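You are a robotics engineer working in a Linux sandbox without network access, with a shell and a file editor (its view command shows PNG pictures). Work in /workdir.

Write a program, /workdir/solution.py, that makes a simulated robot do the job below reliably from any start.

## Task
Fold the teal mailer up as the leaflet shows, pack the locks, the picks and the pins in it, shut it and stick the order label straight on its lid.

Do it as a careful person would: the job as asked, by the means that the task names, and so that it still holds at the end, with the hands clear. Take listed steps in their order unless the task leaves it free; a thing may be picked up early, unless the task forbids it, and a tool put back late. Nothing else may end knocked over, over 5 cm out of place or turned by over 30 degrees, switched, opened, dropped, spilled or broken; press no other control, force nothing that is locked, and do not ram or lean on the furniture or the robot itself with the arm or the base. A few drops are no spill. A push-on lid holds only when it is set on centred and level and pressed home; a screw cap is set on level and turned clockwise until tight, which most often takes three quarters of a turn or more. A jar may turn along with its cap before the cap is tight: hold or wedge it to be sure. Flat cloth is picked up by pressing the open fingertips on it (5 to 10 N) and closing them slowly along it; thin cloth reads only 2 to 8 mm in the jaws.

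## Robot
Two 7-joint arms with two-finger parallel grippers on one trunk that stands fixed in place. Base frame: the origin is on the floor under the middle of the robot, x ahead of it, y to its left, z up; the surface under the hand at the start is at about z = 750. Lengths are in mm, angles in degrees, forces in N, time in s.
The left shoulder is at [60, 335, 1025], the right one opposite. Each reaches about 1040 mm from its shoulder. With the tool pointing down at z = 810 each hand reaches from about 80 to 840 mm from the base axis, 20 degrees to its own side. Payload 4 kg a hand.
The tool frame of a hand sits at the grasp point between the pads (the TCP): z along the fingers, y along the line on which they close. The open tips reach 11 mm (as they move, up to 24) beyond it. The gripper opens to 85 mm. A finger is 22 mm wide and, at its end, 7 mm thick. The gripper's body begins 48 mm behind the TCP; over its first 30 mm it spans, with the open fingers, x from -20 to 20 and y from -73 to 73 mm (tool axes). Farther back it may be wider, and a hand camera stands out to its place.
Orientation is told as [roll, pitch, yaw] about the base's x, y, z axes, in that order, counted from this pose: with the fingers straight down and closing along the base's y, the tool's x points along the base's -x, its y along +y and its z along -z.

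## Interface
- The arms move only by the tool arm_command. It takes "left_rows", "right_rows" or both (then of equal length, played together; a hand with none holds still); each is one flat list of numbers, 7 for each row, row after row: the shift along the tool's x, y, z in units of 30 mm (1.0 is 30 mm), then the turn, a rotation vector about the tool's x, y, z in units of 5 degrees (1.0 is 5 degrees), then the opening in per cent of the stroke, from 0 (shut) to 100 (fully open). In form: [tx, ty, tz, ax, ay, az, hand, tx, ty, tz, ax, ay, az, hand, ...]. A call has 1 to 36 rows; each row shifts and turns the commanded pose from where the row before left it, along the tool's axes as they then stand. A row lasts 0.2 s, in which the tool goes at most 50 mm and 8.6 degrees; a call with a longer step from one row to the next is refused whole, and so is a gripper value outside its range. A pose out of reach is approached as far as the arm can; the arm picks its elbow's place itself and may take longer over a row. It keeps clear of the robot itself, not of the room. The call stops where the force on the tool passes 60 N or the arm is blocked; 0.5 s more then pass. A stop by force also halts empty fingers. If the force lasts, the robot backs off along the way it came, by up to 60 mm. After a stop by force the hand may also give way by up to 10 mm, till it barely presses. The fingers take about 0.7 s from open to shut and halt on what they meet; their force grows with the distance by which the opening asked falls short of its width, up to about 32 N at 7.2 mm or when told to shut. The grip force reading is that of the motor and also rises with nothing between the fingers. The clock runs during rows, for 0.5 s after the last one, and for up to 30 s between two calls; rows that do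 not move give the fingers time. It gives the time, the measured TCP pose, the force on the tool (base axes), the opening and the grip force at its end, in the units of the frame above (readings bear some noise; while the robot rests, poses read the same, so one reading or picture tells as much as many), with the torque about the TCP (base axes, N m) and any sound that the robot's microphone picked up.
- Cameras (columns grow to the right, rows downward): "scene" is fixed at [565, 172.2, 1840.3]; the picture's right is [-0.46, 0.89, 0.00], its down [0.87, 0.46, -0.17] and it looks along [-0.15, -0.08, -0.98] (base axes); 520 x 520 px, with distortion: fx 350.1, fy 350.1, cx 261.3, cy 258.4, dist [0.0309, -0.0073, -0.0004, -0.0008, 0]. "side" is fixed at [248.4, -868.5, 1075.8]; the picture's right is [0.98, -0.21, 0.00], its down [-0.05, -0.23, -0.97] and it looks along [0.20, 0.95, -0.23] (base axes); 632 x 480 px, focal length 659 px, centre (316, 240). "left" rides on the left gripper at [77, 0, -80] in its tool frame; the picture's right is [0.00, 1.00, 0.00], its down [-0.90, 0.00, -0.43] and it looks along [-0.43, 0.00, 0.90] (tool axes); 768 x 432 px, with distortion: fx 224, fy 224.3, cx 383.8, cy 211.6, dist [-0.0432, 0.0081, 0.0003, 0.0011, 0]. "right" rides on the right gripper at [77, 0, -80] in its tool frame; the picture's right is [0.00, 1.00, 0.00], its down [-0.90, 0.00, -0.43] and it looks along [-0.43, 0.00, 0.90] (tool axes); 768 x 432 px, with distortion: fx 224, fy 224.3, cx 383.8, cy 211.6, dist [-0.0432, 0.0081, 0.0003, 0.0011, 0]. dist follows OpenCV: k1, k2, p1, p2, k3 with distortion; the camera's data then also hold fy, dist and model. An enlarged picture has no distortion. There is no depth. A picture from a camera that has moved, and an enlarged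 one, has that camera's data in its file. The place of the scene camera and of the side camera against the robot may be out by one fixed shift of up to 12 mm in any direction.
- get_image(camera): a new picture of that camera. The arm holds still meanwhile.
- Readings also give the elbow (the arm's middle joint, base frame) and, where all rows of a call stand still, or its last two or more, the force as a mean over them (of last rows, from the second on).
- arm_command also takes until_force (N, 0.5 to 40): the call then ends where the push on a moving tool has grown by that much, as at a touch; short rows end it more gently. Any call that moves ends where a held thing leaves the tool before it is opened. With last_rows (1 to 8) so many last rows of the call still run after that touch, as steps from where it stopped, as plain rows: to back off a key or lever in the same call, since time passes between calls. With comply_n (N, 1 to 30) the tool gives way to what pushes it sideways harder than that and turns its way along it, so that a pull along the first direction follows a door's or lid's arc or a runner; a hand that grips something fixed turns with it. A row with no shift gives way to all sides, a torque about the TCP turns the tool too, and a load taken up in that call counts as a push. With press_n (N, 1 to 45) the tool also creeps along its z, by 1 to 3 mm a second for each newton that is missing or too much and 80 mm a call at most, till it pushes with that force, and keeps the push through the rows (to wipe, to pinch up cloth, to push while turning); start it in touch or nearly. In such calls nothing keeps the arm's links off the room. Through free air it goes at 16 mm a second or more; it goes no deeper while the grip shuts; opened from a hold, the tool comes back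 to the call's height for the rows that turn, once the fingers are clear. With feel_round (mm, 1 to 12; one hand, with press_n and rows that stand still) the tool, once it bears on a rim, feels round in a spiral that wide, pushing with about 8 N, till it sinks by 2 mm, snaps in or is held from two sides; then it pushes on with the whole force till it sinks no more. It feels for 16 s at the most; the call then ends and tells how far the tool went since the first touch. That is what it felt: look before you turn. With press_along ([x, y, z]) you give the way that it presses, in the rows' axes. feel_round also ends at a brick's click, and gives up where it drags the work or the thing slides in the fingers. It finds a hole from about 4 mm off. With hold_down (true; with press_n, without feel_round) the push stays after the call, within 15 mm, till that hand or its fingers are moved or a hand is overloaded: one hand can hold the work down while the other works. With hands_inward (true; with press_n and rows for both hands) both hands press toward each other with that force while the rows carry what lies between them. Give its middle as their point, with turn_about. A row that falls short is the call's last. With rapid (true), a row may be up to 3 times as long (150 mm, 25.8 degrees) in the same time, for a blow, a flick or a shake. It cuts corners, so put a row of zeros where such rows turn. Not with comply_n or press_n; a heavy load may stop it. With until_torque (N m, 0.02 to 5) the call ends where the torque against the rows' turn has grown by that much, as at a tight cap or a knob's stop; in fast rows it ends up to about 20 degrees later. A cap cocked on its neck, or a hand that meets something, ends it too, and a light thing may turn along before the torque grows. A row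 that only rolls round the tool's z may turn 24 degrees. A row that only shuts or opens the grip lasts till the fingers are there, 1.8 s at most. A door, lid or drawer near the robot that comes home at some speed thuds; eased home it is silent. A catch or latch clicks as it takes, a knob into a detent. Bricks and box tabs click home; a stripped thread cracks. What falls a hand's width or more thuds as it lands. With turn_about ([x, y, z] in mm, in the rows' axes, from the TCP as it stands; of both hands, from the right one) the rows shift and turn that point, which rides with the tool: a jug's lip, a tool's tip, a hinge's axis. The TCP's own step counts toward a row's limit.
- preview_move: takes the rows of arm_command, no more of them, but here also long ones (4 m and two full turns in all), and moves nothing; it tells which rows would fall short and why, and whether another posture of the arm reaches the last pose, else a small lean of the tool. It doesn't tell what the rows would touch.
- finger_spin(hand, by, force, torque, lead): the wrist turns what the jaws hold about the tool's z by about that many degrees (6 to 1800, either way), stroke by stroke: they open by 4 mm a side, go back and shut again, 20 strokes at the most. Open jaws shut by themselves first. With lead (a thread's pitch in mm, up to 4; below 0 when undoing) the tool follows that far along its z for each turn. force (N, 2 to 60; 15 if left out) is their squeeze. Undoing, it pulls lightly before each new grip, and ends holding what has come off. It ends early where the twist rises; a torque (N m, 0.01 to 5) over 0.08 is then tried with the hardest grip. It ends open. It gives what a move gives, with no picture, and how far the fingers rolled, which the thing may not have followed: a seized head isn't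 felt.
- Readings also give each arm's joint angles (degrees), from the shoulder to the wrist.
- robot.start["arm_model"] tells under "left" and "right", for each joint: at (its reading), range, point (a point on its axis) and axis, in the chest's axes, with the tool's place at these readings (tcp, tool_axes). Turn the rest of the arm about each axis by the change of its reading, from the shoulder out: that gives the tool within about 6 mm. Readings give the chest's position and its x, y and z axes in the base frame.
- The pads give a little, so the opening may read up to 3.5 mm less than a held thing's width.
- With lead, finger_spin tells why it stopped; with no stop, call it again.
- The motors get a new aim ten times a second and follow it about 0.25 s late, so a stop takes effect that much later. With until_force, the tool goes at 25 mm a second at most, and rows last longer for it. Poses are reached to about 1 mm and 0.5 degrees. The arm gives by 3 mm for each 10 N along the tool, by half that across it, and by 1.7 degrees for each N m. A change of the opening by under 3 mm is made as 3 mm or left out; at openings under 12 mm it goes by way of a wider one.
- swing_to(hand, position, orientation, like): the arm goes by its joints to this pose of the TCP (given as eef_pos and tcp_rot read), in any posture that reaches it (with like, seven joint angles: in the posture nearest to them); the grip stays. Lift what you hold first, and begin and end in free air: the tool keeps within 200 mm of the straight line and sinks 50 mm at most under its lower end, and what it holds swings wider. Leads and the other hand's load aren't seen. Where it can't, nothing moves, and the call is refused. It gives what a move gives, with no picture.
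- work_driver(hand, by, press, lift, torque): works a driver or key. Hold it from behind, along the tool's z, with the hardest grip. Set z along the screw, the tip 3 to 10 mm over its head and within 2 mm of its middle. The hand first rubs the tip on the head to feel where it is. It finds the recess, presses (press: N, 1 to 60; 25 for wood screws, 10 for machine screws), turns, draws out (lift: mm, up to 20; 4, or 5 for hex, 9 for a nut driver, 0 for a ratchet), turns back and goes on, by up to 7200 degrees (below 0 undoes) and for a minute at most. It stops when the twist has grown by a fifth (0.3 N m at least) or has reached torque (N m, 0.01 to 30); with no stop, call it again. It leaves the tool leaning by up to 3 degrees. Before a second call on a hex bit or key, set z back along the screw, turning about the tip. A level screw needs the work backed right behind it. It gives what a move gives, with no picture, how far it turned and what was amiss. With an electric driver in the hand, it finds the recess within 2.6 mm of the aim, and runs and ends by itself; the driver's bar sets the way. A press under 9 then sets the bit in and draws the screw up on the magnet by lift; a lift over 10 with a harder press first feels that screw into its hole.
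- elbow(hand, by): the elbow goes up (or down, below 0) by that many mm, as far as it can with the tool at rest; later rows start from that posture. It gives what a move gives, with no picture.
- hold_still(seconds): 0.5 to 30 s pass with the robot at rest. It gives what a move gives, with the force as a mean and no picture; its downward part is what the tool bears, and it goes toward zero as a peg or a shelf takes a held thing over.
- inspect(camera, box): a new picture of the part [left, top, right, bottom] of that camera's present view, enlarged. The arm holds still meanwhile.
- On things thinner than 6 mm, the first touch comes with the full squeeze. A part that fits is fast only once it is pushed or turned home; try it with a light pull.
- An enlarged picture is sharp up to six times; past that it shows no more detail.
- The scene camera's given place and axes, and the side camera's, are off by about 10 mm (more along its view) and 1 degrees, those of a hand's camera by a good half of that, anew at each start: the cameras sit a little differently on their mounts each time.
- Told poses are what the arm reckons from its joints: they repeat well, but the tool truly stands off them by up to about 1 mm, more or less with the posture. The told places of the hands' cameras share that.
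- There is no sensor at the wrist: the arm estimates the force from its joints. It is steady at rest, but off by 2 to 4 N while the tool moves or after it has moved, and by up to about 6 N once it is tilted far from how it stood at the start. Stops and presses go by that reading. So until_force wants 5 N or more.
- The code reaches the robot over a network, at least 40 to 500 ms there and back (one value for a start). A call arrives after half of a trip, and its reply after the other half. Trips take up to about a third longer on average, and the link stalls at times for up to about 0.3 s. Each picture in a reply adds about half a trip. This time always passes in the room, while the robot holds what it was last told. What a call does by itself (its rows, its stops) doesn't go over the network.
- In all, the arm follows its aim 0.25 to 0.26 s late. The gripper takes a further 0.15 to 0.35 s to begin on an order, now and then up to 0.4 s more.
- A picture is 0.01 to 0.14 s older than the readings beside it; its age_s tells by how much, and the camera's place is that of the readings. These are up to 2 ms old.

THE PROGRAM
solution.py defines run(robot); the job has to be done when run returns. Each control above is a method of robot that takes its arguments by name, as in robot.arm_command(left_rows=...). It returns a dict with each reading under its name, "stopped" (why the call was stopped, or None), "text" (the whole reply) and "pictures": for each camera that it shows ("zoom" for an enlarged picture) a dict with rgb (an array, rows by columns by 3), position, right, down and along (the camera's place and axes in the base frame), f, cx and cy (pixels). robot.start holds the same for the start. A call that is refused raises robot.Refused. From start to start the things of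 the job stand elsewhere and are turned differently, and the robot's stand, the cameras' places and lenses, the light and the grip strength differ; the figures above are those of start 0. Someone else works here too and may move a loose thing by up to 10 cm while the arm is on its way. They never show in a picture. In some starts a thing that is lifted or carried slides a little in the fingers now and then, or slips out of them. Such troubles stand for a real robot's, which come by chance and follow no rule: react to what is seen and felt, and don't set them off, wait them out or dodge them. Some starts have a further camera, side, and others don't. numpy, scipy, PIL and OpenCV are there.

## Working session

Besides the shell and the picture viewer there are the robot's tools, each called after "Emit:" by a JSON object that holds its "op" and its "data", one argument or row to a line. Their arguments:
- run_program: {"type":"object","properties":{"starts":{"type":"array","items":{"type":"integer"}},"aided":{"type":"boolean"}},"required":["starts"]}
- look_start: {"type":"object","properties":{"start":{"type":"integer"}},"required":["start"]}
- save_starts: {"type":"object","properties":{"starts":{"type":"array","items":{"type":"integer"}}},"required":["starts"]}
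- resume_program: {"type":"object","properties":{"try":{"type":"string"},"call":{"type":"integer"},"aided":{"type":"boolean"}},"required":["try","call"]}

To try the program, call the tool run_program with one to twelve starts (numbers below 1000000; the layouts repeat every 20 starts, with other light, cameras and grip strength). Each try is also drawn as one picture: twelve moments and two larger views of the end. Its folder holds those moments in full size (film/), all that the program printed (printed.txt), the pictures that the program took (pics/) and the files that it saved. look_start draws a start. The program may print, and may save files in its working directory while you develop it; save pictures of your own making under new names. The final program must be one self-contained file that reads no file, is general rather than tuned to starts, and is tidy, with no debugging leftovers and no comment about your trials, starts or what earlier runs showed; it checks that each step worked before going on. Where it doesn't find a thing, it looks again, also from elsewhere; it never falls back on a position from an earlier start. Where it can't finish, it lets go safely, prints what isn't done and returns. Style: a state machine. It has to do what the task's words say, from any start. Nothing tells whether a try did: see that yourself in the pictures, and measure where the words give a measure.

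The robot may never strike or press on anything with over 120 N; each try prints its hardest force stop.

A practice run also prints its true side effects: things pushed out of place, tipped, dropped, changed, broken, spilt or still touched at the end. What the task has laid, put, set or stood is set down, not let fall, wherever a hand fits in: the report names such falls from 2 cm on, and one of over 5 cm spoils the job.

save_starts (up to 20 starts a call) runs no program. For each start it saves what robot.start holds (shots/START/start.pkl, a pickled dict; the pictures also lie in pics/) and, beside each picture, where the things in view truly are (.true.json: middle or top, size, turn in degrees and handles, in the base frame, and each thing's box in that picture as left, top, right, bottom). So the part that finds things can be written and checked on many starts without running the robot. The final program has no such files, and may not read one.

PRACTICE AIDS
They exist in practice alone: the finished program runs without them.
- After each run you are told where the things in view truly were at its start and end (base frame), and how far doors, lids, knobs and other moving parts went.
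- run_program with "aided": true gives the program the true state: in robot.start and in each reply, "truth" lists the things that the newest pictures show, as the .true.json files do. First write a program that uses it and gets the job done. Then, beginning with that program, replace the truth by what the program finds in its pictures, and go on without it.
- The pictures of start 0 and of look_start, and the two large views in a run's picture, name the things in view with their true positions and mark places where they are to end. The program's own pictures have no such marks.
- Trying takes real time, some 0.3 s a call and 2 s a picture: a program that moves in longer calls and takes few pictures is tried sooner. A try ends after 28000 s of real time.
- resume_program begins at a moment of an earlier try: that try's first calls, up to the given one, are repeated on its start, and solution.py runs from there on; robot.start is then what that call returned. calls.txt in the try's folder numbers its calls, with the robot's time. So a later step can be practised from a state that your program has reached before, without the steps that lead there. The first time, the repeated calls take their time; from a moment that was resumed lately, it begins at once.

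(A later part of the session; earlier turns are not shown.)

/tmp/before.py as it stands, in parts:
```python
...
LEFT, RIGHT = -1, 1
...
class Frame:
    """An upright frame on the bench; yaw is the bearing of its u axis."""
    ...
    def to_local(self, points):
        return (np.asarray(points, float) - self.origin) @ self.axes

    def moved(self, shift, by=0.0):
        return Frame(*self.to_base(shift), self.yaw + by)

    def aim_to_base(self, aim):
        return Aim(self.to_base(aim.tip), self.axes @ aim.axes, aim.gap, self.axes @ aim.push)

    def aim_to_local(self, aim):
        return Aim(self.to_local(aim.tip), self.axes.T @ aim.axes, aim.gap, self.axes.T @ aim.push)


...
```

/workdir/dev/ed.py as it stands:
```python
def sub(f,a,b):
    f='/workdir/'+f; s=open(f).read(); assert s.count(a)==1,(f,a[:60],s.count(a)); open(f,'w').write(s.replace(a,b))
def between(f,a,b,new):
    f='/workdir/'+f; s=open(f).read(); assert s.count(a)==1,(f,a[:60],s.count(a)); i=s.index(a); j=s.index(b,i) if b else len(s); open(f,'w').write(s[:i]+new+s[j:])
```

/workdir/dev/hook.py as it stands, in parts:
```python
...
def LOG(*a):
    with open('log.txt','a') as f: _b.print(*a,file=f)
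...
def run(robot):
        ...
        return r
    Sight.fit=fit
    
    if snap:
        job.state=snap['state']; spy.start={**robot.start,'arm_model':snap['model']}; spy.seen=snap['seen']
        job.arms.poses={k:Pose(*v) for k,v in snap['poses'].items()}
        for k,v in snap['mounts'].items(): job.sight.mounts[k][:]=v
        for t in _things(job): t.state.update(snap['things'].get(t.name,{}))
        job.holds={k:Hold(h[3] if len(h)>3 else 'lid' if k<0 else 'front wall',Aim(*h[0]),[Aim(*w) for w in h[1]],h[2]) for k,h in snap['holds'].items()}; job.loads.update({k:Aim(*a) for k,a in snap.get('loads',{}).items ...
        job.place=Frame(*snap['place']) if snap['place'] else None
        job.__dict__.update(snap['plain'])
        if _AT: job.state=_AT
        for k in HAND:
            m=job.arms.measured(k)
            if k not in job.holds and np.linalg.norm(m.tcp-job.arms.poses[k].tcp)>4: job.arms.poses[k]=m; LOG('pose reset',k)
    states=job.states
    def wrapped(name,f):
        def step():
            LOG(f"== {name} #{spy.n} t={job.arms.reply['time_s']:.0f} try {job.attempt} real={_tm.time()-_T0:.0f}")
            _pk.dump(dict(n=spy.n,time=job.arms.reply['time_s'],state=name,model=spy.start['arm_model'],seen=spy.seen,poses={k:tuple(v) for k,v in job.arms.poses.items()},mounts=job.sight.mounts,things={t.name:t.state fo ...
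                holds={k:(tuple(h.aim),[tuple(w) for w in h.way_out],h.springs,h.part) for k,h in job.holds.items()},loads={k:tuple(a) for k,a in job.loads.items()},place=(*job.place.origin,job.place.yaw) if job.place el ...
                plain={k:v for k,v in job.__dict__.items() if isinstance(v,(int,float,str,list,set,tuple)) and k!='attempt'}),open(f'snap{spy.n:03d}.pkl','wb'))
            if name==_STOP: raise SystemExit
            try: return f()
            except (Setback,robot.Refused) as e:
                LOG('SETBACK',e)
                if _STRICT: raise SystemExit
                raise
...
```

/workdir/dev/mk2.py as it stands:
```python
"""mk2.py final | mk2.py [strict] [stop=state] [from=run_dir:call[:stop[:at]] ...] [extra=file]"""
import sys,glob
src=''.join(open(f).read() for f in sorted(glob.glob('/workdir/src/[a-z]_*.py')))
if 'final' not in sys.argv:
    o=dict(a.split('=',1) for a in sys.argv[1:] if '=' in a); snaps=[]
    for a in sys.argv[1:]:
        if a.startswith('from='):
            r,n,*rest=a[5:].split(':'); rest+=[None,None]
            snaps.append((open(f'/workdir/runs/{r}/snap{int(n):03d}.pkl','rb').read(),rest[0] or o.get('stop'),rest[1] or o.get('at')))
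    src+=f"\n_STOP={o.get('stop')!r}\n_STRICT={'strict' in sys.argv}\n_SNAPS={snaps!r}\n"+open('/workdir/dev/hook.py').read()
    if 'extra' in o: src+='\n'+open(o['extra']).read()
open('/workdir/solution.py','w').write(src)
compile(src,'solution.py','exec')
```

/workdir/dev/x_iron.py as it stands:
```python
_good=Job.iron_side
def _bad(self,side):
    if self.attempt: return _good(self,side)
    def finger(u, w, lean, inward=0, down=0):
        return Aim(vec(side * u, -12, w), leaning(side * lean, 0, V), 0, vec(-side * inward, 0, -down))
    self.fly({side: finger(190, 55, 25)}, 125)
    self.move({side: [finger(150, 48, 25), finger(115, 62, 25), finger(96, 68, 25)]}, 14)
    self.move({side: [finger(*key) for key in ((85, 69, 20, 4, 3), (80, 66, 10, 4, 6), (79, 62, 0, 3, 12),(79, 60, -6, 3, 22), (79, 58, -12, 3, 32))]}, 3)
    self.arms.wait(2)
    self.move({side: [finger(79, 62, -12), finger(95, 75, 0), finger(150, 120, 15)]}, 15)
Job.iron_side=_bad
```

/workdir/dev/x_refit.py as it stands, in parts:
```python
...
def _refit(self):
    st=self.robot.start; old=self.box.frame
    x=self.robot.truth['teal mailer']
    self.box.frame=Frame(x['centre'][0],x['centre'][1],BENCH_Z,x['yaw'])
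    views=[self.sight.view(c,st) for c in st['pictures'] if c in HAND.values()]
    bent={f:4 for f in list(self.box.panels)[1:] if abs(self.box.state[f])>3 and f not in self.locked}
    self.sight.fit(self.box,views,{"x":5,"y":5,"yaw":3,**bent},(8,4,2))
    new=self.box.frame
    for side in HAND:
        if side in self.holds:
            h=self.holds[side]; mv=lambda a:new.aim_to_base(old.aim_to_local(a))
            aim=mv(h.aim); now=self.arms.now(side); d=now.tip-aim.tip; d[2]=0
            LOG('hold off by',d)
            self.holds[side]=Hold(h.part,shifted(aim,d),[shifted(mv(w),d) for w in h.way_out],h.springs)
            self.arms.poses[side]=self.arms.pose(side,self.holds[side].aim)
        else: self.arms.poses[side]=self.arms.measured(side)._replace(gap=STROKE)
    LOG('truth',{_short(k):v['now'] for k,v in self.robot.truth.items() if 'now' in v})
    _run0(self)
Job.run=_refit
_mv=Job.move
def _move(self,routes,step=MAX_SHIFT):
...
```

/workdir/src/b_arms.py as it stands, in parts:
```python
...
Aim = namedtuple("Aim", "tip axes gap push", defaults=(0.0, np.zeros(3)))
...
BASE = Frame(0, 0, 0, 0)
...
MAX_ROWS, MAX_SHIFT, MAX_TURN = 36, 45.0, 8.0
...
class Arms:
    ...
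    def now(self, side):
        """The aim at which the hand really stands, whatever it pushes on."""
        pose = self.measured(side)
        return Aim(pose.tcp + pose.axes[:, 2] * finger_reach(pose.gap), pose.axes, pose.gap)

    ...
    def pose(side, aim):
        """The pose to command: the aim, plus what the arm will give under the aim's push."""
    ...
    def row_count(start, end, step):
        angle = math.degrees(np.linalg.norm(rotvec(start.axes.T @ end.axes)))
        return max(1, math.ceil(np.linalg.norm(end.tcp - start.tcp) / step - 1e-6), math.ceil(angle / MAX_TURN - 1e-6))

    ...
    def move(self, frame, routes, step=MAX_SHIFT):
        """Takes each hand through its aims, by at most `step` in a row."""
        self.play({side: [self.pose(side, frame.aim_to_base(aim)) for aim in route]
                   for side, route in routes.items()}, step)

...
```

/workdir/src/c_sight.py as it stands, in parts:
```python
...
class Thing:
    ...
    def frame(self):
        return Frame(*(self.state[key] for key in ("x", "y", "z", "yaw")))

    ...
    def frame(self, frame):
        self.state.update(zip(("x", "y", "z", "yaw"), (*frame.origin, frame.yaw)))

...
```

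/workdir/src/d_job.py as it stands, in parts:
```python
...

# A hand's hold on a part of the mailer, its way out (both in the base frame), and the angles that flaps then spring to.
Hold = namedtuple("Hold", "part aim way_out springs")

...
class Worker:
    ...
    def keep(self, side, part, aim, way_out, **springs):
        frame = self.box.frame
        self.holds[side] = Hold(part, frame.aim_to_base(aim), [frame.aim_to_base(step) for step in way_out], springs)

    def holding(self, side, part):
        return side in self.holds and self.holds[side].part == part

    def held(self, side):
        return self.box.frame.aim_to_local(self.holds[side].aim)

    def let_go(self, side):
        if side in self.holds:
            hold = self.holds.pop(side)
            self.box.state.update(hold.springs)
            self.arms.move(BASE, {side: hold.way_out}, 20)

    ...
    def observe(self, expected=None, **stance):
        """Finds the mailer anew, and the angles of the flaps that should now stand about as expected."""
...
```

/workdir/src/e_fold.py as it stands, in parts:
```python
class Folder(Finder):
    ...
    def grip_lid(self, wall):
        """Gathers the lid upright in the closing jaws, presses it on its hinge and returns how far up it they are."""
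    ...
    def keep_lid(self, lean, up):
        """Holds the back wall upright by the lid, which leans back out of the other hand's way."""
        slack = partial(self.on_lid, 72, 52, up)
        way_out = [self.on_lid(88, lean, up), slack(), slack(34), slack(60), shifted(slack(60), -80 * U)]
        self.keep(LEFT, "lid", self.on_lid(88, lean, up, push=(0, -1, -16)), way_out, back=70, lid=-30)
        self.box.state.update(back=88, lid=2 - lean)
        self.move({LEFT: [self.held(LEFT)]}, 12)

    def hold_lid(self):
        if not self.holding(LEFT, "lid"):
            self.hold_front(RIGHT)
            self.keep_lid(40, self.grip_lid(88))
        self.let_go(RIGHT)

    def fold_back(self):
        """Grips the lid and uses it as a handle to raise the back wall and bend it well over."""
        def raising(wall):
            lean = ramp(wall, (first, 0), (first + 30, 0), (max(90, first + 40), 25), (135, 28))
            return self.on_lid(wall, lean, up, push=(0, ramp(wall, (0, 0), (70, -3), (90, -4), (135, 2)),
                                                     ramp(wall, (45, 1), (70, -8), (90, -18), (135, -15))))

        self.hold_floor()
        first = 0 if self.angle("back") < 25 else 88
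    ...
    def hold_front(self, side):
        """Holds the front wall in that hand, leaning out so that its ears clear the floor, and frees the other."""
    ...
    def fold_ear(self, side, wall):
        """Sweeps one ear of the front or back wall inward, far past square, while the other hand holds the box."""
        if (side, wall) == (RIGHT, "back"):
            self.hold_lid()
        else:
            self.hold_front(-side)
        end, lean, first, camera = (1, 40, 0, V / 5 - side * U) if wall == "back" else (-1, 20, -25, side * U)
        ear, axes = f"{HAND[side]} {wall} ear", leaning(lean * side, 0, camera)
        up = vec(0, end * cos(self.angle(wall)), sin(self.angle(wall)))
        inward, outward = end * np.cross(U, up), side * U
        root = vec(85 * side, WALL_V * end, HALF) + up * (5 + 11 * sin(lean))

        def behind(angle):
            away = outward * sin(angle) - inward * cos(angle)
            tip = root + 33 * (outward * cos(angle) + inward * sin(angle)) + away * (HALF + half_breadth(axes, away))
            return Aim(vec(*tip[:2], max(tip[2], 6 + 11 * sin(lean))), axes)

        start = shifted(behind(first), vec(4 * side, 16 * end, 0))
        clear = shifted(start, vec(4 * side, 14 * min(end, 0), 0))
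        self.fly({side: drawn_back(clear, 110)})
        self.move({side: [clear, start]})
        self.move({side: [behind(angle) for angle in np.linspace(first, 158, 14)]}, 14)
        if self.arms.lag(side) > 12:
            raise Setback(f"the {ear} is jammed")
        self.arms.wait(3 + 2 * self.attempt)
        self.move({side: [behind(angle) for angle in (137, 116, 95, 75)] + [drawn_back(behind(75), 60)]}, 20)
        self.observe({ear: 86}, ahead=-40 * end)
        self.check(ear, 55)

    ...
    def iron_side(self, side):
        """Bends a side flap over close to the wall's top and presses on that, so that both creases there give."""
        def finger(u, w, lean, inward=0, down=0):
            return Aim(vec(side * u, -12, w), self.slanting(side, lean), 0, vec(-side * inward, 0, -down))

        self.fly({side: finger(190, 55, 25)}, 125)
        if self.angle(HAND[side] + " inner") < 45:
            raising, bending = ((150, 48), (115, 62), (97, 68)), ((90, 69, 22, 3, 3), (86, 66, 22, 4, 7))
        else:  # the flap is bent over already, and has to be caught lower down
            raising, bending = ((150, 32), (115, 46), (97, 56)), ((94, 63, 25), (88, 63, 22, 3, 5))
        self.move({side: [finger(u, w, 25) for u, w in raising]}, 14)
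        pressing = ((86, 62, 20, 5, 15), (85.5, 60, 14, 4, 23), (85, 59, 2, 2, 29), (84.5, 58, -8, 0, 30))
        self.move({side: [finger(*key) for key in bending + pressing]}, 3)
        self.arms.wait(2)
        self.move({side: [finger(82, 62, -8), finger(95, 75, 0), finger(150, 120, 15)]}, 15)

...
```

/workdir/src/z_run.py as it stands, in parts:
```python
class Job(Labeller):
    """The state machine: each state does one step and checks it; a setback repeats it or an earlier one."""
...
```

```bash
cd /workdir; for r in 092_start1001 093_start1000 094_start1008; do echo "#### $r"; sed -E 's/ (locks|picks|pins)\([^)]*\)//g; s/ _move / /; s/Ltop=[0-9]+\/0//' runs/$r/log.txt | grep -v 'elbow | $' | cut -c1-190; done; tail -4 runs/093_start1000/joints.txt;  tail -4 runs/094_start1008/joints.txt
```

```text
#### 092_start1001
  SEEN mailer 0.88 0.4s err(0.4,-0.6;0.5) Louter=35/41 Ltop=17/4 Linner=14/24 Rtop=17/28 Rinner=16/-0
hold off by [6.5 0.5 0. ]
truth {'Lwing': 0.6, 'lid': -29.0, 'Rinner': -0.2, 'Lback_ear': 84.9, 'tuck_flap': -0.0, 'back': 77.8, 'Linner': 24.0, 'Rtop': 27.7, 'Ltop': 3.8, 'Louter': 41.2}
== roll the right side #156 t=419 try 0 real=921
#157 iron_side r[190 -12 54] | Linner=24 Rinner=-0 Rtop=28 back=78 lid=-29
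#159 r[97 -12 67] | Rback_ear=92 Router=80 Rtop=38 box(-1,-2,2;0)
#160 r[89 -13 67] | Router=87
#161 r[85 -13 64] | Rfront_ear=92 Router=91 Rtop=42
#162 r[83 -13 61] F(1 1 20) | Rback_ear=95 Rtop=62
#163 r[83 -13 60] F(1 2 25) | Rtop=66
#164 r[84 -13 59] F(1 1 34) | Rfront_ear=89 Rinner=3 Rtop=72
#165 r[84 -13 59] F(-0 1 37) | Rtop=75
#166 iron_side wait | Rtop=80
#167 r[150 -11 119] | Router=50 Rtop=43
#168 roll_side r[196 -11 110] | Ltop=4
#169 r[186 -12 60] | 
#170 r[131 -12 58] | Rback_ear=92 Router=64 Rtop=46
#171 r[101 -12 57] | Router=88 Rtop=52
#172 r[73 -12 56] | Rback_ear=100 Rfront_ear=95 Rinner=7 Router=91 Rtop=69
#173 r[73 -12 47] | Rfront_ear=90 Rinner=28 Rtop=73
#174 r[72 -12 37] | Rfront_ear=93 Rinner=56 Rtop=68
#175 r[72 -12 27] F(-1 0 5) op39.1/0N | Rback_ear=95 Rfront_ear=90 Rinner=72
#176 r[75 -11 13] op32.9/1N | Rback_ear=91 Rinner=92 Rtop=63
#177 r[80 -12 12] F(-5 4 1) | Rinner=102 box(1,-3,3;0) tilt1
#178 r[84 -12 13] F(-5 4 2) op17.1/6N | Rinner=111 Rtop=59 lid=-26
#179 r[86 -12 13] op9.9/7N | Rinner=120
#180 r[87 -12 3] F(1 3 9) op9.6/6N | box(1,-4,1;0) lid=-31
#181 r[86 -11 4] | Rinner=108 Rtop=56 box(1,-4,3;0) tilt1
#182 r[86 -12 65] | Rback_ear=85 Rinner=76 Router=33 Rtop=46 box(1,-21,3;0) tilt2 lid=-9
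#183 r[87 -13 60] F(-0 -1 44) | Rinner=81 Rtop=42 box(1,-20,1;0) lid=-12
#184 r[86 -11 88] | Rinner=68 Router=41 box(0,-20,3;0) tilt2 lid=-9 !stopped in row 1 (right hand): the held thing left the tool; the commanded pose is now the measured one
#185 l[-70 92 84] op3.1 r[85 -12 90] | 
#186 let_go l[-148 115 85] | box(0,3,1;0)
#187 observe l[-164 -41 150] r[165 -39 150] | 
  SEEN mailer 0.57 1.0s err(-0.5,-1.5;-0.2) back=87/77? lid=-57/-9? Ltop=17/4 Linner=14/24 Rback_ear=92/83 Rtop=90/42 Rinner=90/68
SETBACK the right wall did not lock
time 479.5 real=1060
#### 093_start1000
  SEEN mailer 0.74 0.4s err(1.6,-0.8;-0.7) Louter=36/41 Ltop=18/6 Linner=15/24 Rtop=90/95 Rinner=90/84
truth {'Linner': 23.7, 'Ltop': 5.8, 'Rtop': 95.0, 'Rwing': 1.1, 'Lwing': -0.4, 'Rfront_ear': 89.4, 'Router': 89.5, 'Lfront_ear': 86.5, 'Louter': 40.7, 'Rinner': 84.3}
== roll the left side #166 t=418 try 0 real=969
#167 pinch r[85 -12 88] | Linner=24 Ltop=6 box(2,-1,2;-1)
#168 r[85 -12 28] | 
#169 r[85 -12 28] F(0 -0 9) op9.6 | box(0,-2,2;0)
#170 observe l[-165 -37 151] | 
  SEEN mailer 0.66 0.4s err(0.3,0.4;0.4) lid=-34/-28? Ltop=18/6 Linner=14/24 Rtop=90/95 Rinner=90/86
#172 iron_side l[-191 -11 55] | 
#173 l[-97 -11 68] | Linner=30 Louter=82
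#174 l[-89 -11 69] | Louter=89
#175 l[-85 -11 66] F(-3 1 6) | Lfront_ear=90 Linner=41 Ltop=13
#176 l[-83 -11 64] F(-1 1 18) | Linner=49 Ltop=26
#177 l[-84 -11 58] F(-1 1 17) | Linner=25 Louter=86 Ltop=92
#178 l[-84 -11 56] F(-1 2 18) | Linner=4 Louter=83 Ltop=97
#179 l[-84 -11 57] | Linner=29 Louter=80 Ltop=80 !stopped in row 2 (left hand): the force on the tool passed its limit at 60 N (the readings are from after the stop); the commanded pose is n
SETBACK stopped in row 2 (left hand): the force on the tool passed its limit at 60 N (the readings are from after the stop); the commanded pose is now the measured one
time 441.9 real=1022
#### 094_start1008
pose reset -1
  SEEN mailer 0.80 0.3s err(1.3,-1.6;-0.0) Ltop=17/7 Linner=13/22 Rtop=90/95 Rinner=90/84
truth {'Linner': 22.1, 'Ltop': 7.3, 'Rtop': 95.0, 'Lwing': -0.5, 'Rwing': 1.2, 'Louter': 40.4, 'Lfront_ear': 86.1, 'Rfront_ear': 89.4, 'Router': 89.5, 'Rinner': 84.3}
== roll the left side #192 t=450 try 0 real=1052
#193 pinch r[86 -12 88] swr=13 | Linner=22 Ltop=7
#194 r[86 -12 27] | 
#195 r[85 -12 28] F(-1 1 9) op9.5 | 
#196 observe l[-166 -34 150] | 
  SEEN mailer 0.84 0.3s err(0.9,0.5;-0.3) lid=-32/-28? Ltop=17/7 Linner=14/22 Rtop=90/95 Rinner=90/86
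#198 iron_side l[-190 -12 55] | 
#199 l[-97 -11 69] | Linner=26 Louter=82
#200 l[-89 -11 69] | Lback_ear=89 Louter=89
#201 l[-85 -12 66] F(-1 -2 6) | Lfront_ear=90 Linner=33 Ltop=15
#202 l[-83 -12 64] F(1 -2 18) | Linner=40 Ltop=28
#203 l[-83 -12 58] F(1 -2 18) | Linner=14 Louter=84 Ltop=94
#204 l[-85 -12 59] F(-2 -2 5) | Linner=21 Louter=80 Ltop=82 !stopped in row 2 (left hand): the force on the tool passed its limit at 60 N (the readings are from after the stop); the commande
SETBACK stopped in row 2 (left hand): the force on the tool passed its limit at 60 N (the readings are from after the stop); the commanded pose is now the measured one
time 472.9 real=1099
176 _move arm [22, 28, 18, 124, -46, 43, 33] [63, 39, 26, 106, -26, 41, -22]
177 _move arm [30, 27, 21, 125, -41, 39, 22] [63, 39, 26, 106, -26, 41, -22]
178 _move arm [51, 27, 32, 124, -28, 36, 1] [63, 39, 26, 106, -26, 41, -21]
179 _move arm [64, 32, 39, 119, -19, 41, -14] [63, 39, 26, 107, -26, 41, -22]
201 _move arm [17, 25, 10, 131, -48, 39, 33] [65, 36, 25, 113, -24, 36, -23]
202 _move arm [20, 24, 11, 130, -46, 37, 29] [65, 36, 25, 113, -24, 36, -23]
203 _move arm [30, 23, 14, 130, -40, 33, 17] [65, 36, 25, 113, -24, 36, -23]
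204 _move arm [58, 25, 35, 128, -30, 34, -3] [65, 36, 25, 113, -24, 36, -23]
```

```bash
cd /workdir && python3 - <<'E'
exec(open('dev/ed.py').read())
sub('src/b_arms.py','''        return max(1, math.ceil(np.linalg.norm(end.tcp - start.tcp) / step - 1e-6), math.ceil(angle / MAX_TURN - 1e-6))''',
'''        return max(1, math.ceil(max(np.linalg.norm(end.tcp - start.tcp) / step, angle / min(step, MAX_TURN)) - 1e-6))''')
sub('src/b_arms.py','''"""Takes each hand through its aims, by at most `step` in a row."""''','''"""Takes each hand through its aims, by at most `step` mm or degrees in a row."""''')
sub('src/d_job.py','''# A hand's hold on a part of the mailer, its way out (both in the base frame), and the angles that flaps then spring to.
Hold = namedtuple("Hold", "part aim way_out springs")''',
'''# A hand's hold on a part of the mailer: its aim and its way out in a frame, and the angles that flaps then spring to.
Hold = namedtuple("Hold", "part frame aim way_out springs")''')
sub('src/d_job.py','''        frame = self.box.frame
        self.holds[side] = Hold(part, frame.aim_to_base(aim), [frame.aim_to_base(step) for step in way_out], springs)
''','''        self.holds[side] = Hold(part, self.box.frame, aim, way_out, springs)
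''')
sub('src/d_job.py','''        return self.box.frame.aim_to_local(self.holds[side].aim)
''','''        hold = self.holds[side]
        return self.box.frame.aim_to_local(hold.frame.aim_to_base(hold.aim))
''')
sub('src/d_job.py','''self.arms.move(BASE, {side: hold.way_out}, 20)''','''self.arms.move(hold.frame, {side: hold.way_out}, 20)''')
sub('src/e_fold.py','''    def hold_lid(self):
        if not self.holding(LEFT, "lid"):
            self.hold_front(RIGHT)
            self.keep_lid(40, self.grip_lid(88))
        self.let_go(RIGHT)
''','''    def hold_lid(self):
        """Holds the lid in the left hand. If the box has slid, the hand follows: a leaning wall lifts its ears."""
        if not self.holding(LEFT, "lid"):
            self.hold_front(RIGHT)
            self.keep_lid(40, self.grip_lid(88))
            self.let_go(RIGHT)
            self.observe()
        hold = self.holds[LEFT]
        slip = (hold.aim.tip - self.held(LEFT).tip) @ V
        if abs(slip) > 2:
            self.holds[LEFT] = hold._replace(frame=hold.frame.moved(slip * V))
            self.move({LEFT: [self.held(LEFT)]}, 3)
            self.observe({"back": 88})
''')
sub('src/e_fold.py','''            self.hold_lid()
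            self.observe()
        upright''','''            self.hold_lid()
        upright''')
sub('src/e_fold.py','''((94, 63, 25), (88, 63, 22, 3, 5))''','''((93, 58, 25), (89, 60, 22, 4, 5))''')
# dev hook: new hold format, old snapshots still load
sub('dev/hook.py','''job.holds={k:Hold(h[3] if len(h)>3 else 'lid' if k<0 else 'front wall',Aim(*h[0]),[Aim(*w) for w in h[1]],h[2]) for k,h in snap['holds'].items()};''',
'''job.holds={k:_hold(job,h) for k,h in snap['holds'].items()};''')
sub('dev/hook.py','''h.springs,h.part) for k,h''','''h.springs,h.part,(*h.frame.origin,h.frame.yaw)) for k,h''')
open('dev/hook.py','a').write('''
def _hold(job,h):
    if len(h)>4: return Hold(h[3],Frame(*h[4]),Aim(*h[0]),[Aim(*w) for w in h[1]],h[2])
    f=job.box.frame; return Hold(h[3],f,f.aim_to_local(Aim(*h[0])),[f.aim_to_local(Aim(*w)) for w in h[1]],h[2])
''')
between('dev/x_refit.py','            h=self.holds[side]','        else:','''            h=self.holds[side]; now=self.arms.now(side); d=new.to_local(now.tip)-h.aim.tip; d[2]=0
            LOG('hold off by',d)
            self.holds[side]=h._replace(frame=new.moved(d))
            self.arms.poses[side]=self.arms.pose(side,new.moved(d).aim_to_base(h.aim))
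''')
s=open('dev/x_refit.py').read(); open('dev/x_refit.py','w').write(s[:s.index('_mv=Job.move')])
E
grep -n "holds\[" src/*.py; python3 dev/mk2.py "from=089_start1004:162:pack the locks" "from=089_start1001:156:pack the locks" "from=089_start1000:166:pack the locks" "from=089_start1008:192:pack the locks" extra=dev/x_refit.py && echo ok
```

```text
src/d_job.py:50:        self.holds[side] = Hold(part, self.box.frame, aim, way_out, springs)
src/d_job.py:53:        return side in self.holds and self.holds[side].part == part
src/d_job.py:56:        hold = self.holds[side]
src/e_fold.py:118:        hold = self.holds[LEFT]
src/e_fold.py:121:            self.holds[LEFT] = hold._replace(frame=hold.frame.moved(slip * V))
src/e_fold.py:302:            del self.holds[RIGHT]
ok
```

Emit:
{"op": "resume_program", "data": {
  "try": "088_start1008",
  "call": 186,
  "aided": true
}}

```text
start 1008: the program ran to its end; ended at 503 s after 23 calls; force stops 0; side effects: none; picture: runs/095_start1008/film.png
truly, at the start (base frame, mm): teal mailer middle [350.0, 48.0, 751.0], turned -76.0 degrees; locks middle [464.0, 429.0, 767.0], turned -106.0 degrees; teal mailer inside top [354.0, 49.0, 753.0], turned -76.0 degrees; picks middle [331.0, 474.0, 767.0], turned -104.0 degrees; pins middle [397.0, 452.0, 767.0], turned -113.0 degrees; order label middle [383.0, -260.0, 825.0], turned -90.0 degrees; teal mailer back wall middle [427.0, 68.0, 751.0], turned to -0.0 degrees (shut 90.0, open 0.0); parcel middle [592.0, 620.0, 785.0], turned -90.0 degrees; teal mailer right outer wall middle [379.0, -64.0, 751.0], turned to -0.0 degrees (shut 90.0, open 0.0); teal mailer front wall middle [274.0, 28.0, 751.0], turned to -0.0 degrees (shut 90.0, open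 0.0); teal mailer right back ear middle [452.0, -37.0, 751.0], turned to 0.0 degrees (shut 90.0, open 0.0); teal mailer right wall top middle [386.0, -94.0, 751.0], turned to -0.0 degrees (shut 90.0, open 0.0); teal mailer right front ear middle [301.0, -75.0, 751.0], turned to -0.0 degrees (shut 90.0, open 0.0); teal mailer lid middle [502.0, 87.0, 751.0], turned to -0.0 degrees (shut 90.0, open 0.0); teal mailer left outer wall middle [321.0, 160.0, 751.0], turned to -0.0 degrees (shut 90.0, open 0.0); teal mailer left back ear middle [399.0, 171.0, 751.0], turned to 0.0 degrees (shut 90.0, open 0.0)
truly, at the end (base frame, mm): teal mailer middle [344.0, 62.0, 752.0], turned -87.0 degrees; locks middle [464.0, 429.0, 767.0], turned -106.0 degrees; teal mailer inside top [348.0, 62.0, 753.0], turned -87.0 degrees; picks middle [331.0, 474.0, 767.0], turned -104.0 degrees; pins middle [397.0, 452.0, 767.0], turned -113.0 degrees; order label middle [383.0, -260.0, 825.0], turned -90.0 degrees; teal mailer left wall top middle [340.0, 147.0, 806.0], turned to 94.9 degrees (shut 90.0, open 0.0); teal mailer right wall top middle [348.0, -23.0, 806.0], turned to 93.4 degrees (shut 90.0, open 0.0); teal mailer left lid wing middle [416.0, 162.0, 851.0], turned to -0.5 degrees (shut 90.0, open 0.0); teal mailer right lid wing middle [424.0, -31.0, 851.0], turned to 1.2 degrees (shut 90.0, open 0.0); teal mailer right front ear middle [318.0, -24.0, 778.0], turned to 89.4 degrees (shut 90.0, open 0.0); teal mailer left front ear middle [311.0, 146.0, 778.0], turned to 89.4 degrees (shut 90.0, open 0.0); teal mailer left outer wall middle [340.0, 151.0, 779.0], turned to 89.5 degrees (shut 90.0, open 0.0); teal mailer right outer wall middle [348.0, -26.0, 779.0], turned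 to 89.5 degrees (shut 90.0, open 0.0); teal mailer left inner wall middle [340.0, 143.0, 779.0], turned to 84.4 degrees (shut 90.0, open 0.0); teal mailer right inner wall middle [347.0, -19.0, 779.0], turned to 85.9 degrees (shut 90.0, open 0.0)
truly, parts that move: teal mailer back wall turns from 90 (shut) to 0 (open) degrees: -0 at the start, -0 to 88.1 on the way, 88.1 at the end; teal mailer right outer wall turns from 90 (shut) to 0 (open) degrees: -0 at the start, -0 to 90 on the way, 89.5 at the end; teal mailer front wall turns from 90 (shut) to 0 (open) degrees: -0 at the start, -0 to 88.7 on the way, 88.7 at the end; teal mailer right back ear turns from 90 (shut) to 0 (open) degrees: 0 at the start, 0 to 89.5 on the way, 89.5 at the end; teal mailer right wall top turns from 90 (shut) to 0 (open) degrees: -0 at the start, -0 to 95 on the way, 93.4 at the end; teal mailer right front ear turns from 90 (shut) to 0 (open) degrees: -0 at the start, -0 to 89.5 on the way, 89.4 at the end; teal mailer lid turns from 90 (shut) to 0 (open) degrees: -0 at the start, -27.7 to -0 on the way, -27.7 at the end; teal mailer left outer wall turns from 90 (shut) to 0 (open) degrees: -0 at the start, -0 to 89.9 on the way, 89.5 at the end
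```

Emit:
{"op": "resume_program", "data": {
  "try": "088_start1001",
  "call": 156,
  "aided": true
}}

```text
start 1001: the program ran to its end; ended at 533 s after 46 calls; force stops 0; side effects: none; picture: runs/096_start1001/film.png
truly, at the start (base frame, mm): teal mailer middle [371.0, -109.0, 751.0], turned -66.0 degrees; locks middle [349.0, 187.0, 767.0], turned 176.0 degrees; teal mailer inside top [375.0, -107.0, 753.0], turned -66.0 degrees; picks middle [366.0, 326.0, 767.0], turned 178.0 degrees; pins middle [358.0, 256.0, 767.0], turned 169.0 degrees; order label middle [390.0, -450.0, 825.0], turned -90.0 degrees; teal mailer right back ear middle [486.0, -175.0, 751.0], turned to 0.0 degrees (shut 90.0, open 0.0); teal mailer right lid wing middle [554.0, -133.0, 751.0], turned to 0.0 degrees (shut 90.0, open 0.0); teal mailer right outer wall middle [419.0, -215.0, 751.0], turned to -0.0 degrees (shut 90.0, open 0.0); teal mailer right wall top middle [431.0, -243.0, 751.0], turned to -0.0 degrees (shut 90.0, open 0.0); teal mailer right inner wall middle [443.0, -270.0, 751.0], turned to -0.0 degrees (shut 90.0, open 0.0); teal mailer back wall middle [444.0, -76.0, 751.0], turned to -0.0 degrees (shut 90.0, open 0.0); teal mailer lid middle [514.0, -45.0, 751.0], turned to -0.0 degrees (shut 90.0, open 0.0); teal mailer right front ear middle [344.0, -238.0, 751.0], turned to -0.0 degrees (shut 90.0, open 0.0); teal mailer tuck flap middle [582.0, -15.0, 751.0], turned to -0.0 degrees (shut 90.0, open 0.0); goods board middle [358.0, 256.0, 754.0], turned 173.0 degrees
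truly, at the end (base frame, mm): teal mailer middle [372.0, -129.0, 751.0], turned -91.0 degrees; locks middle [349.0, 187.0, 767.0], turned 176.0 degrees; teal mailer inside top [376.0, -129.0, 753.0], turned -91.0 degrees; picks middle [366.0, 326.0, 767.0], turned 178.0 degrees; pins middle [358.0, 256.0, 767.0], turned 169.0 degrees; order label middle [390.0, -450.0, 825.0], turned -90.0 degrees; teal mailer right wall top middle [371.0, -214.0, 806.0], turned to 93.6 degrees (shut 90.0, open 0.0); teal mailer left wall top middle [373.0, -43.0, 806.0], turned to 94.3 degrees (shut 90.0, open 0.0); teal mailer right lid wing middle [446.0, -226.0, 851.0], turned to 0.4 degrees (shut 90.0, open 0.0); teal mailer left lid wing middle [448.0, -33.0, 851.0], turned to -0.4 degrees (shut 90.0, open 0.0); teal mailer left front ear middle [343.0, -43.0, 778.0], turned to 89.4 degrees (shut 90.0, open 0.0); teal mailer right front ear middle [341.0, -213.0, 778.0], turned to 89.4 degrees (shut 90.0, open 0.0); teal mailer right outer wall middle [371.0, -217.0, 779.0], turned to 89.5 degrees (shut 90.0, open 0.0); teal mailer left outer wall middle [373.0, -40.0, 779.0], turned to 89.5 degrees (shut 90.0, open 0.0); teal mailer right inner wall middle [371.0, -210.0, 779.0], turned to 85.7 degrees (shut 90.0, open 0.0); teal mailer left inner wall middle [372.0, -47.0, 779.0], turned to 85.0 degrees (shut 90.0, open 0.0)
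truly, parts that move: teal mailer right back ear turns from 90 (shut) to 0 (open) degrees: 0 at the start, 0 to 91.7 on the way, 89.4 at the end; teal mailer right lid wing turns from 90 (shut) to 0 (open) degrees: 0 at the start, 0 to 0.4 on the way, 0.4 at the end; teal mailer right outer wall turns from 90 (shut) to 0 (open) degrees: -0 at the start, -0 to 89.9 on the way, 89.5 at the end; teal mailer right wall top turns from 90 (shut) to 0 (open) degrees: -0 at the start, -0 to 94.9 on the way, 93.6 at the end; teal mailer right inner wall turns from 90 (shut) to 0 (open) degrees: -0 at the start, -0.2 to 108.8 on the way, 85.7 at the end; teal mailer back wall turns from 90 (shut) to 0 (open) degrees: -0 at the start, -0 to 88.2 on the way, 88.2 at the end; teal mailer lid turns from 90 (shut) to 0 (open) degrees: -0 at the start, -38.7 to -0 on the way, -27 at the end; teal mailer right front ear turns from 90 (shut) to 0 (open) degrees: -0 at the start, -0 to 89.5 on the way, 89.4 at the end
```

```bash
cd /workdir; cat > dev/lg.sh <<'E'
#!/bin/bash
# lg.sh run [pattern] [width]
sed -E 's/ (locks|picks|pins)\([^)]*\)//g; s/ [LR](front|back)_ear=8[0-9](\/[0-9]+\??)?//g; s/ sw[lr]=-?[0-9]+//g; s/ [LR](top|inner)=[0-9]+\/-?[0-9]+\??//g; s/ !head pan.*//' /workdir/runs/$1/log.txt | grep -v '| $' | grep -E "${2:-.}" | cut -c1-${3:-150}
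E
bash dev/lg.sh 096_start1001; bash dev/lg.sh 095_start1008 'iron|roll_|lock'
```

```text
  SEEN mailer 0.87 0.5s err(0.6,-0.9;0.6) Louter=35/41
hold off by [-0.6  6.1  0. ]
truth {'Lwing': 0.6, 'lid': -29.0, 'Rinner': -0.2, 'Lback_ear': 84.9, 'tuck_flap': -0.0, 'back': 77.8, 'Linner': 24.0, 'Rtop': 27.7, 'Ltop': 3.8, 'Lou
== roll the right side #156 t=419 try 0 real=1
#157 hold_lid l[-68 88 92] F(-1 1 16) op3.1 | Linner=24 Ltop=4 Rinner=-0 Rtop=28 box(1,-1,2;1)
  SEEN mailer 0.89 0.5s err(0.4,-0.3;0.4) Louter=35/41
#162 iron_side r[97 -13 68] | Rback_ear=92 Router=80 Rtop=37
#163 iron_side r[83 -13 57] F(-1 1 34) | Rinner=3 Router=90 Rtop=90
#165 iron_side r[151 -11 120] | Rtop=51
#167 roll_side r[186 -12 60] | Router=50
#168 roll_side r[85 -12 14] | Rinner=109 Router=90 Rtop=71
#169 lock_side r[85 -12 14] op14.9/0N | Rinner=103 Rtop=76 !stopped in row 1 (right hand): the held thing left the tool; the commanded pose is now the
#170 lock_side l[-68 88 92] F(-1 2 17) op3.1 r[85 -12 15] op9.3/16N | box(-1,-2,2;0)
#171 lock_side r[85 -13 5] F(-2 5 11) op9.3/7N | Rinner=96 Rtop=85 front=88 lid=-37 !heard: click
#172 lock_side r[85 -12 7] | box(-1,-2,4;0) tilt3
#174 lock_side r[85 -15 57] F(-0 -1 31) | Rinner=84 Rtop=95 box(-1,-2,1;0)
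#175 lock_side r[86 -13 90] | box(-1,-2,4;0) tilt3
#176 let_go l[-147 109 84] | box(0,1,2;0) lid=-27
  SEEN mailer 0.83 0.9s err(-0.3,-0.6;0.4) back=88/84?
== roll the left side #179 t=473 try 0 real=119
#181 pinch r[85 -13 28] | back=88
  SEEN mailer 0.79 0.4s err(0.4,-0.2;0.4)
#186 iron_side l[-97 -13 68] | Linner=30 Louter=84
#187 iron_side l[-85 -12 57] F(-1 2 28) | Linner=13 Ltop=94
#189 iron_side l[-150 -12 120] | Linner=25 Ltop=53
#191 roll_side l[-185 -12 60] | Louter=48
#192 roll_side l[-82 -12 14] op18.0/7N | Linner=90 Louter=89 Ltop=79
#193 lock_side l[-86 -12 14] op9.6/16N | Linner=108 Ltop=72
#194 lock_side l[-86 -13 3] F(1 3 10) op9.6/7N | Linner=97 Ltop=83 !heard: click
#197 lock_side l[-86 -13 57] F(-3 -3 32) | Linner=85 Ltop=94
  SEEN mailer 0.80 0.6s err(0.4,-0.7;-0.1)
== pack the locks #202 t=532 try 0 real=267
time 531.5 real=267
#199 iron_side l[-97 -11 69] | Linner=27 Louter=83
#200 iron_side l[-85 -12 57] F(-1 -2 30) | Linner=10 Ltop=95
#202 iron_side l[-149 -11 121] | Linner=22 Ltop=54
#204 roll_side l[-185 -11 61] | Louter=47
#205 roll_side l[-81 -11 15] op18.0/9N | Linner=88 Louter=89 Ltop=80
#206 lock_side l[-85 -11 16] op9.2/22N | Linner=109 Ltop=72
#207 lock_side l[-85 -12 4] F(3 -1 9) op9.5/7N | Linner=96 Ltop=84 !heard: click
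#210 lock_side l[-85 -12 57] F(1 -3 30) | Linner=84 Ltop=95
== pack the locks #215 t=503 try 0 real=126
```

```bash
cd /workdir && cat dev/x_refit.py dev/x_iron.py > /tmp/x.py && python3 dev/mk2.py "from=089_start1004:162:pack the locks" "from=089_start1001:156:pack the locks" "from=089_start1000:166:pack the locks" "from=089_start1008:192:pack the locks" extra=/tmp/x.py && echo ok
```

```text
ok
```

Emit:
{"op": "resume_program", "data": {
  "try": "088_start1001",
  "call": 156,
  "aided": true
}}

```text
start 1001: the program ran to its end; ended at 538 s after 48 calls; force stops 0; side effects: none; picture: runs/097_start1001/film.png
truly, at the start (base frame, mm): teal mailer middle [371.0, -109.0, 751.0], turned -66.0 degrees; locks middle [349.0, 187.0, 767.0], turned 176.0 degrees; teal mailer inside top [375.0, -107.0, 753.0], turned -66.0 degrees; picks middle [366.0, 326.0, 767.0], turned 178.0 degrees; pins middle [358.0, 256.0, 767.0], turned 169.0 degrees; order label middle [390.0, -450.0, 825.0], turned -90.0 degrees; teal mailer right back ear middle [486.0, -175.0, 751.0], turned to 0.0 degrees (shut 90.0, open 0.0); teal mailer right lid wing middle [554.0, -133.0, 751.0], turned to 0.0 degrees (shut 90.0, open 0.0); teal mailer right outer wall middle [419.0, -215.0, 751.0], turned to -0.0 degrees (shut 90.0, open 0.0); teal mailer right wall top middle [431.0, -243.0, 751.0], turned to -0.0 degrees (shut 90.0, open 0.0); teal mailer right inner wall middle [443.0, -270.0, 751.0], turned to -0.0 degrees (shut 90.0, open 0.0); teal mailer back wall middle [444.0, -76.0, 751.0], turned to -0.0 degrees (shut 90.0, open 0.0); teal mailer lid middle [514.0, -45.0, 751.0], turned to -0.0 degrees (shut 90.0, open 0.0); teal mailer right front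 ear middle [344.0, -238.0, 751.0], turned to -0.0 degrees (shut 90.0, open 0.0); teal mailer tuck flap middle [582.0, -15.0, 751.0], turned to -0.0 degrees (shut 90.0, open 0.0); goods board middle [358.0, 256.0, 754.0], turned 173.0 degrees
truly, at the end (base frame, mm): teal mailer middle [373.0, -129.0, 751.0], turned -91.0 degrees; locks middle [349.0, 187.0, 767.0], turned 176.0 degrees; teal mailer inside top [377.0, -129.0, 753.0], turned -91.0 degrees; picks middle [366.0, 326.0, 767.0], turned 178.0 degrees; pins middle [358.0, 256.0, 767.0], turned 169.0 degrees; order label middle [390.0, -450.0, 825.0], turned -90.0 degrees; teal mailer right wall top middle [372.0, -214.0, 806.0], turned to 93.5 degrees (shut 90.0, open 0.0); teal mailer left wall top middle [374.0, -44.0, 806.0], turned to 93.3 degrees (shut 90.0, open 0.0); teal mailer right lid wing middle [447.0, -227.0, 851.0], turned to 0.4 degrees (shut 90.0, open 0.0); teal mailer left lid wing middle [450.0, -33.0, 851.0], turned to -0.5 degrees (shut 90.0, open 0.0); teal mailer left front ear middle [345.0, -43.0, 778.0], turned to 89.4 degrees (shut 90.0, open 0.0); teal mailer right front ear middle [343.0, -214.0, 778.0], turned to 89.4 degrees (shut 90.0, open 0.0); teal mailer right outer wall middle [372.0, -217.0, 779.0], turned to 89.5 degrees (shut 90.0, open 0.0); teal mailer left outer wall middle [374.0, -40.0, 779.0], turned to 89.5 degrees (shut 90.0, open 0.0); teal mailer right inner wall middle [372.0, -210.0, 779.0], turned to 85.7 degrees (shut 90.0, open 0.0); teal mailer left inner wall middle [374.0, -47.0, 779.0], turned to 85.9 degrees (shut 90.0, open 0.0)
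truly, parts that move: teal mailer right back ear turns from 90 (shut) to 0 (open) degrees: 0 at the start, 0 to 91.7 on the way, 89.4 at the end; teal mailer right lid wing turns from 90 (shut) to 0 (open) degrees: 0 at the start, 0 to 0.4 on the way, 0.4 at the end; teal mailer right outer wall turns from 90 (shut) to 0 (open) degrees: -0 at the start, -0 to 90.3 on the way, 89.5 at the end; teal mailer right wall top turns from 90 (shut) to 0 (open) degrees: -0 at the start, -0 to 94.9 on the way, 93.5 at the end; teal mailer right inner wall turns from 90 (shut) to 0 (open) degrees: -0 at the start, -0.2 to 104.1 on the way, 85.7 at the end; teal mailer back wall turns from 90 (shut) to 0 (open) degrees: -0 at the start, -0 to 88.2 on the way, 88.2 at the end; teal mailer lid turns from 90 (shut) to 0 (open) degrees: -0 at the start, -38.6 to -0 on the way, -27 at the end; teal mailer right front ear turns from 90 (shut) to 0 (open) degrees: -0 at the start, -0 to 89.7 on the way, 89.4 at the end
```

Emit:
{"op": "resume_program", "data": {
  "try": "088_start1004",
  "call": 162,
  "aided": true
}}

```text
start 1004: the program ran to its end; ended at 548 s after 47 calls; force stops 0; side effects: none; picture: runs/098_start1004/film.png
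truly, at the start (base frame, mm): teal mailer middle [489.0, 36.0, 751.0], turned -99.0 degrees; locks middle [543.0, 450.0, 767.0], turned -12.0 degrees; teal mailer inside top [493.0, 35.0, 753.0], turned -99.0 degrees; picks middle [507.0, 315.0, 767.0], turned -10.0 degrees; pins middle [525.0, 383.0, 767.0], turned -19.0 degrees; order label middle [478.0, -306.0, 825.0], turned -90.0 degrees; goods board middle [525.0, 383.0, 754.0], turned -15.0 degrees; teal mailer right outer wall middle [471.0, -79.0, 751.0], turned to -0.0 degrees (shut 90.0, open 0.0); teal mailer right wall top middle [467.0, -109.0, 751.0], turned to -0.0 degrees (shut 90.0, open 0.0); teal mailer right inner wall middle [462.0, -139.0, 751.0], turned to -0.0 degrees (shut 90.0, open 0.0); teal mailer right front ear middle [396.0, -58.0, 751.0], turned to -0.0 degrees (shut 90.0, open 0.0); teal mailer right back ear middle [549.0, -82.0, 751.0], turned to 0.0 degrees (shut 90.0, open 0.0); teal mailer front wall middle [412.0, 48.0, 751.0], turned to 0.0 degrees (shut 90.0, open 0.0); label cassette middle [720.0, 370.0, 774.0], turned -90.0 degrees; teal mailer left inner wall middle [517.0, 211.0, 751.0], turned to -0.0 degrees (shut 90.0, open 0.0); teal mailer back wall middle [568.0, 24.0, 751.0], turned to -0.0 degrees (shut 90.0, open 0.0)
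truly, at the end (base frame, mm): teal mailer middle [414.0, 18.0, 752.0], turned -91.0 degrees; locks middle [543.0, 450.0, 767.0], turned -12.0 degrees; teal mailer inside top [418.0, 18.0, 753.0], turned -91.0 degrees; picks middle [507.0, 315.0, 767.0], turned -10.0 degrees; pins middle [525.0, 383.0, 767.0], turned -19.0 degrees; order label middle [478.0, -306.0, 825.0], turned -90.0 degrees; teal mailer right wall top middle [412.0, -67.0, 806.0], turned to 93.6 degrees (shut 90.0, open 0.0); teal mailer left wall top middle [416.0, 103.0, 806.0], turned to 94.9 degrees (shut 90.0, open 0.0); teal mailer right lid wing middle [489.0, -81.0, 851.0], turned to 0.4 degrees (shut 90.0, open 0.0); teal mailer left lid wing middle [493.0, 113.0, 851.0], turned to -0.6 degrees (shut 90.0, open 0.0); teal mailer right front ear middle [383.0, -66.0, 778.0], turned to 89.4 degrees (shut 90.0, open 0.0); teal mailer right outer wall middle [412.0, -71.0, 779.0], turned to 89.5 degrees (shut 90.0, open 0.0); teal mailer left front ear middle [386.0, 104.0, 778.0], turned to 89.4 degrees (shut 90.0, open 0.0); teal mailer left outer wall middle [416.0, 107.0, 779.0], turned to 89.5 degrees (shut 90.0, open 0.0); teal mailer right inner wall middle [412.0, -63.0, 779.0], turned to 85.7 degrees (shut 90.0, open 0.0); teal mailer left inner wall middle [416.0, 99.0, 779.0], turned to 84.3 degrees (shut 90.0, open 0.0)
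truly, parts that move: teal mailer right outer wall turns from 90 (shut) to 0 (open) degrees: -0 at the start, -0 to 90.1 on the way, 89.5 at the end; teal mailer right wall top turns from 90 (shut) to 0 (open) degrees: -0 at the start, -0 to 95.3 on the way, 93.6 at the end; teal mailer right inner wall turns from 90 (shut) to 0 (open) degrees: -0 at the start, -0 to 104.9 on the way, 85.7 at the end; teal mailer right front ear turns from 90 (shut) to 0 (open) degrees: -0 at the start, -0 to 89.6 on the way, 89.4 at the end; teal mailer right back ear turns from 90 (shut) to 0 (open) degrees: 0 at the start, 0 to 89.6 on the way, 89.4 at the end; teal mailer front wall turns from 90 (shut) to 0 (open) degrees: 0 at the start, 0 to 88.8 on the way, 88.8 at the end; teal mailer left inner wall turns from 90 (shut) to 0 (open) degrees: -0 at the start, -0 to 104.5 on the way, 84.3 at the end; teal mailer back wall turns from 90 (shut) to 0 (open) degrees: -0 at the start, -0 to 88.2 on the way, 88.2 at the end
```

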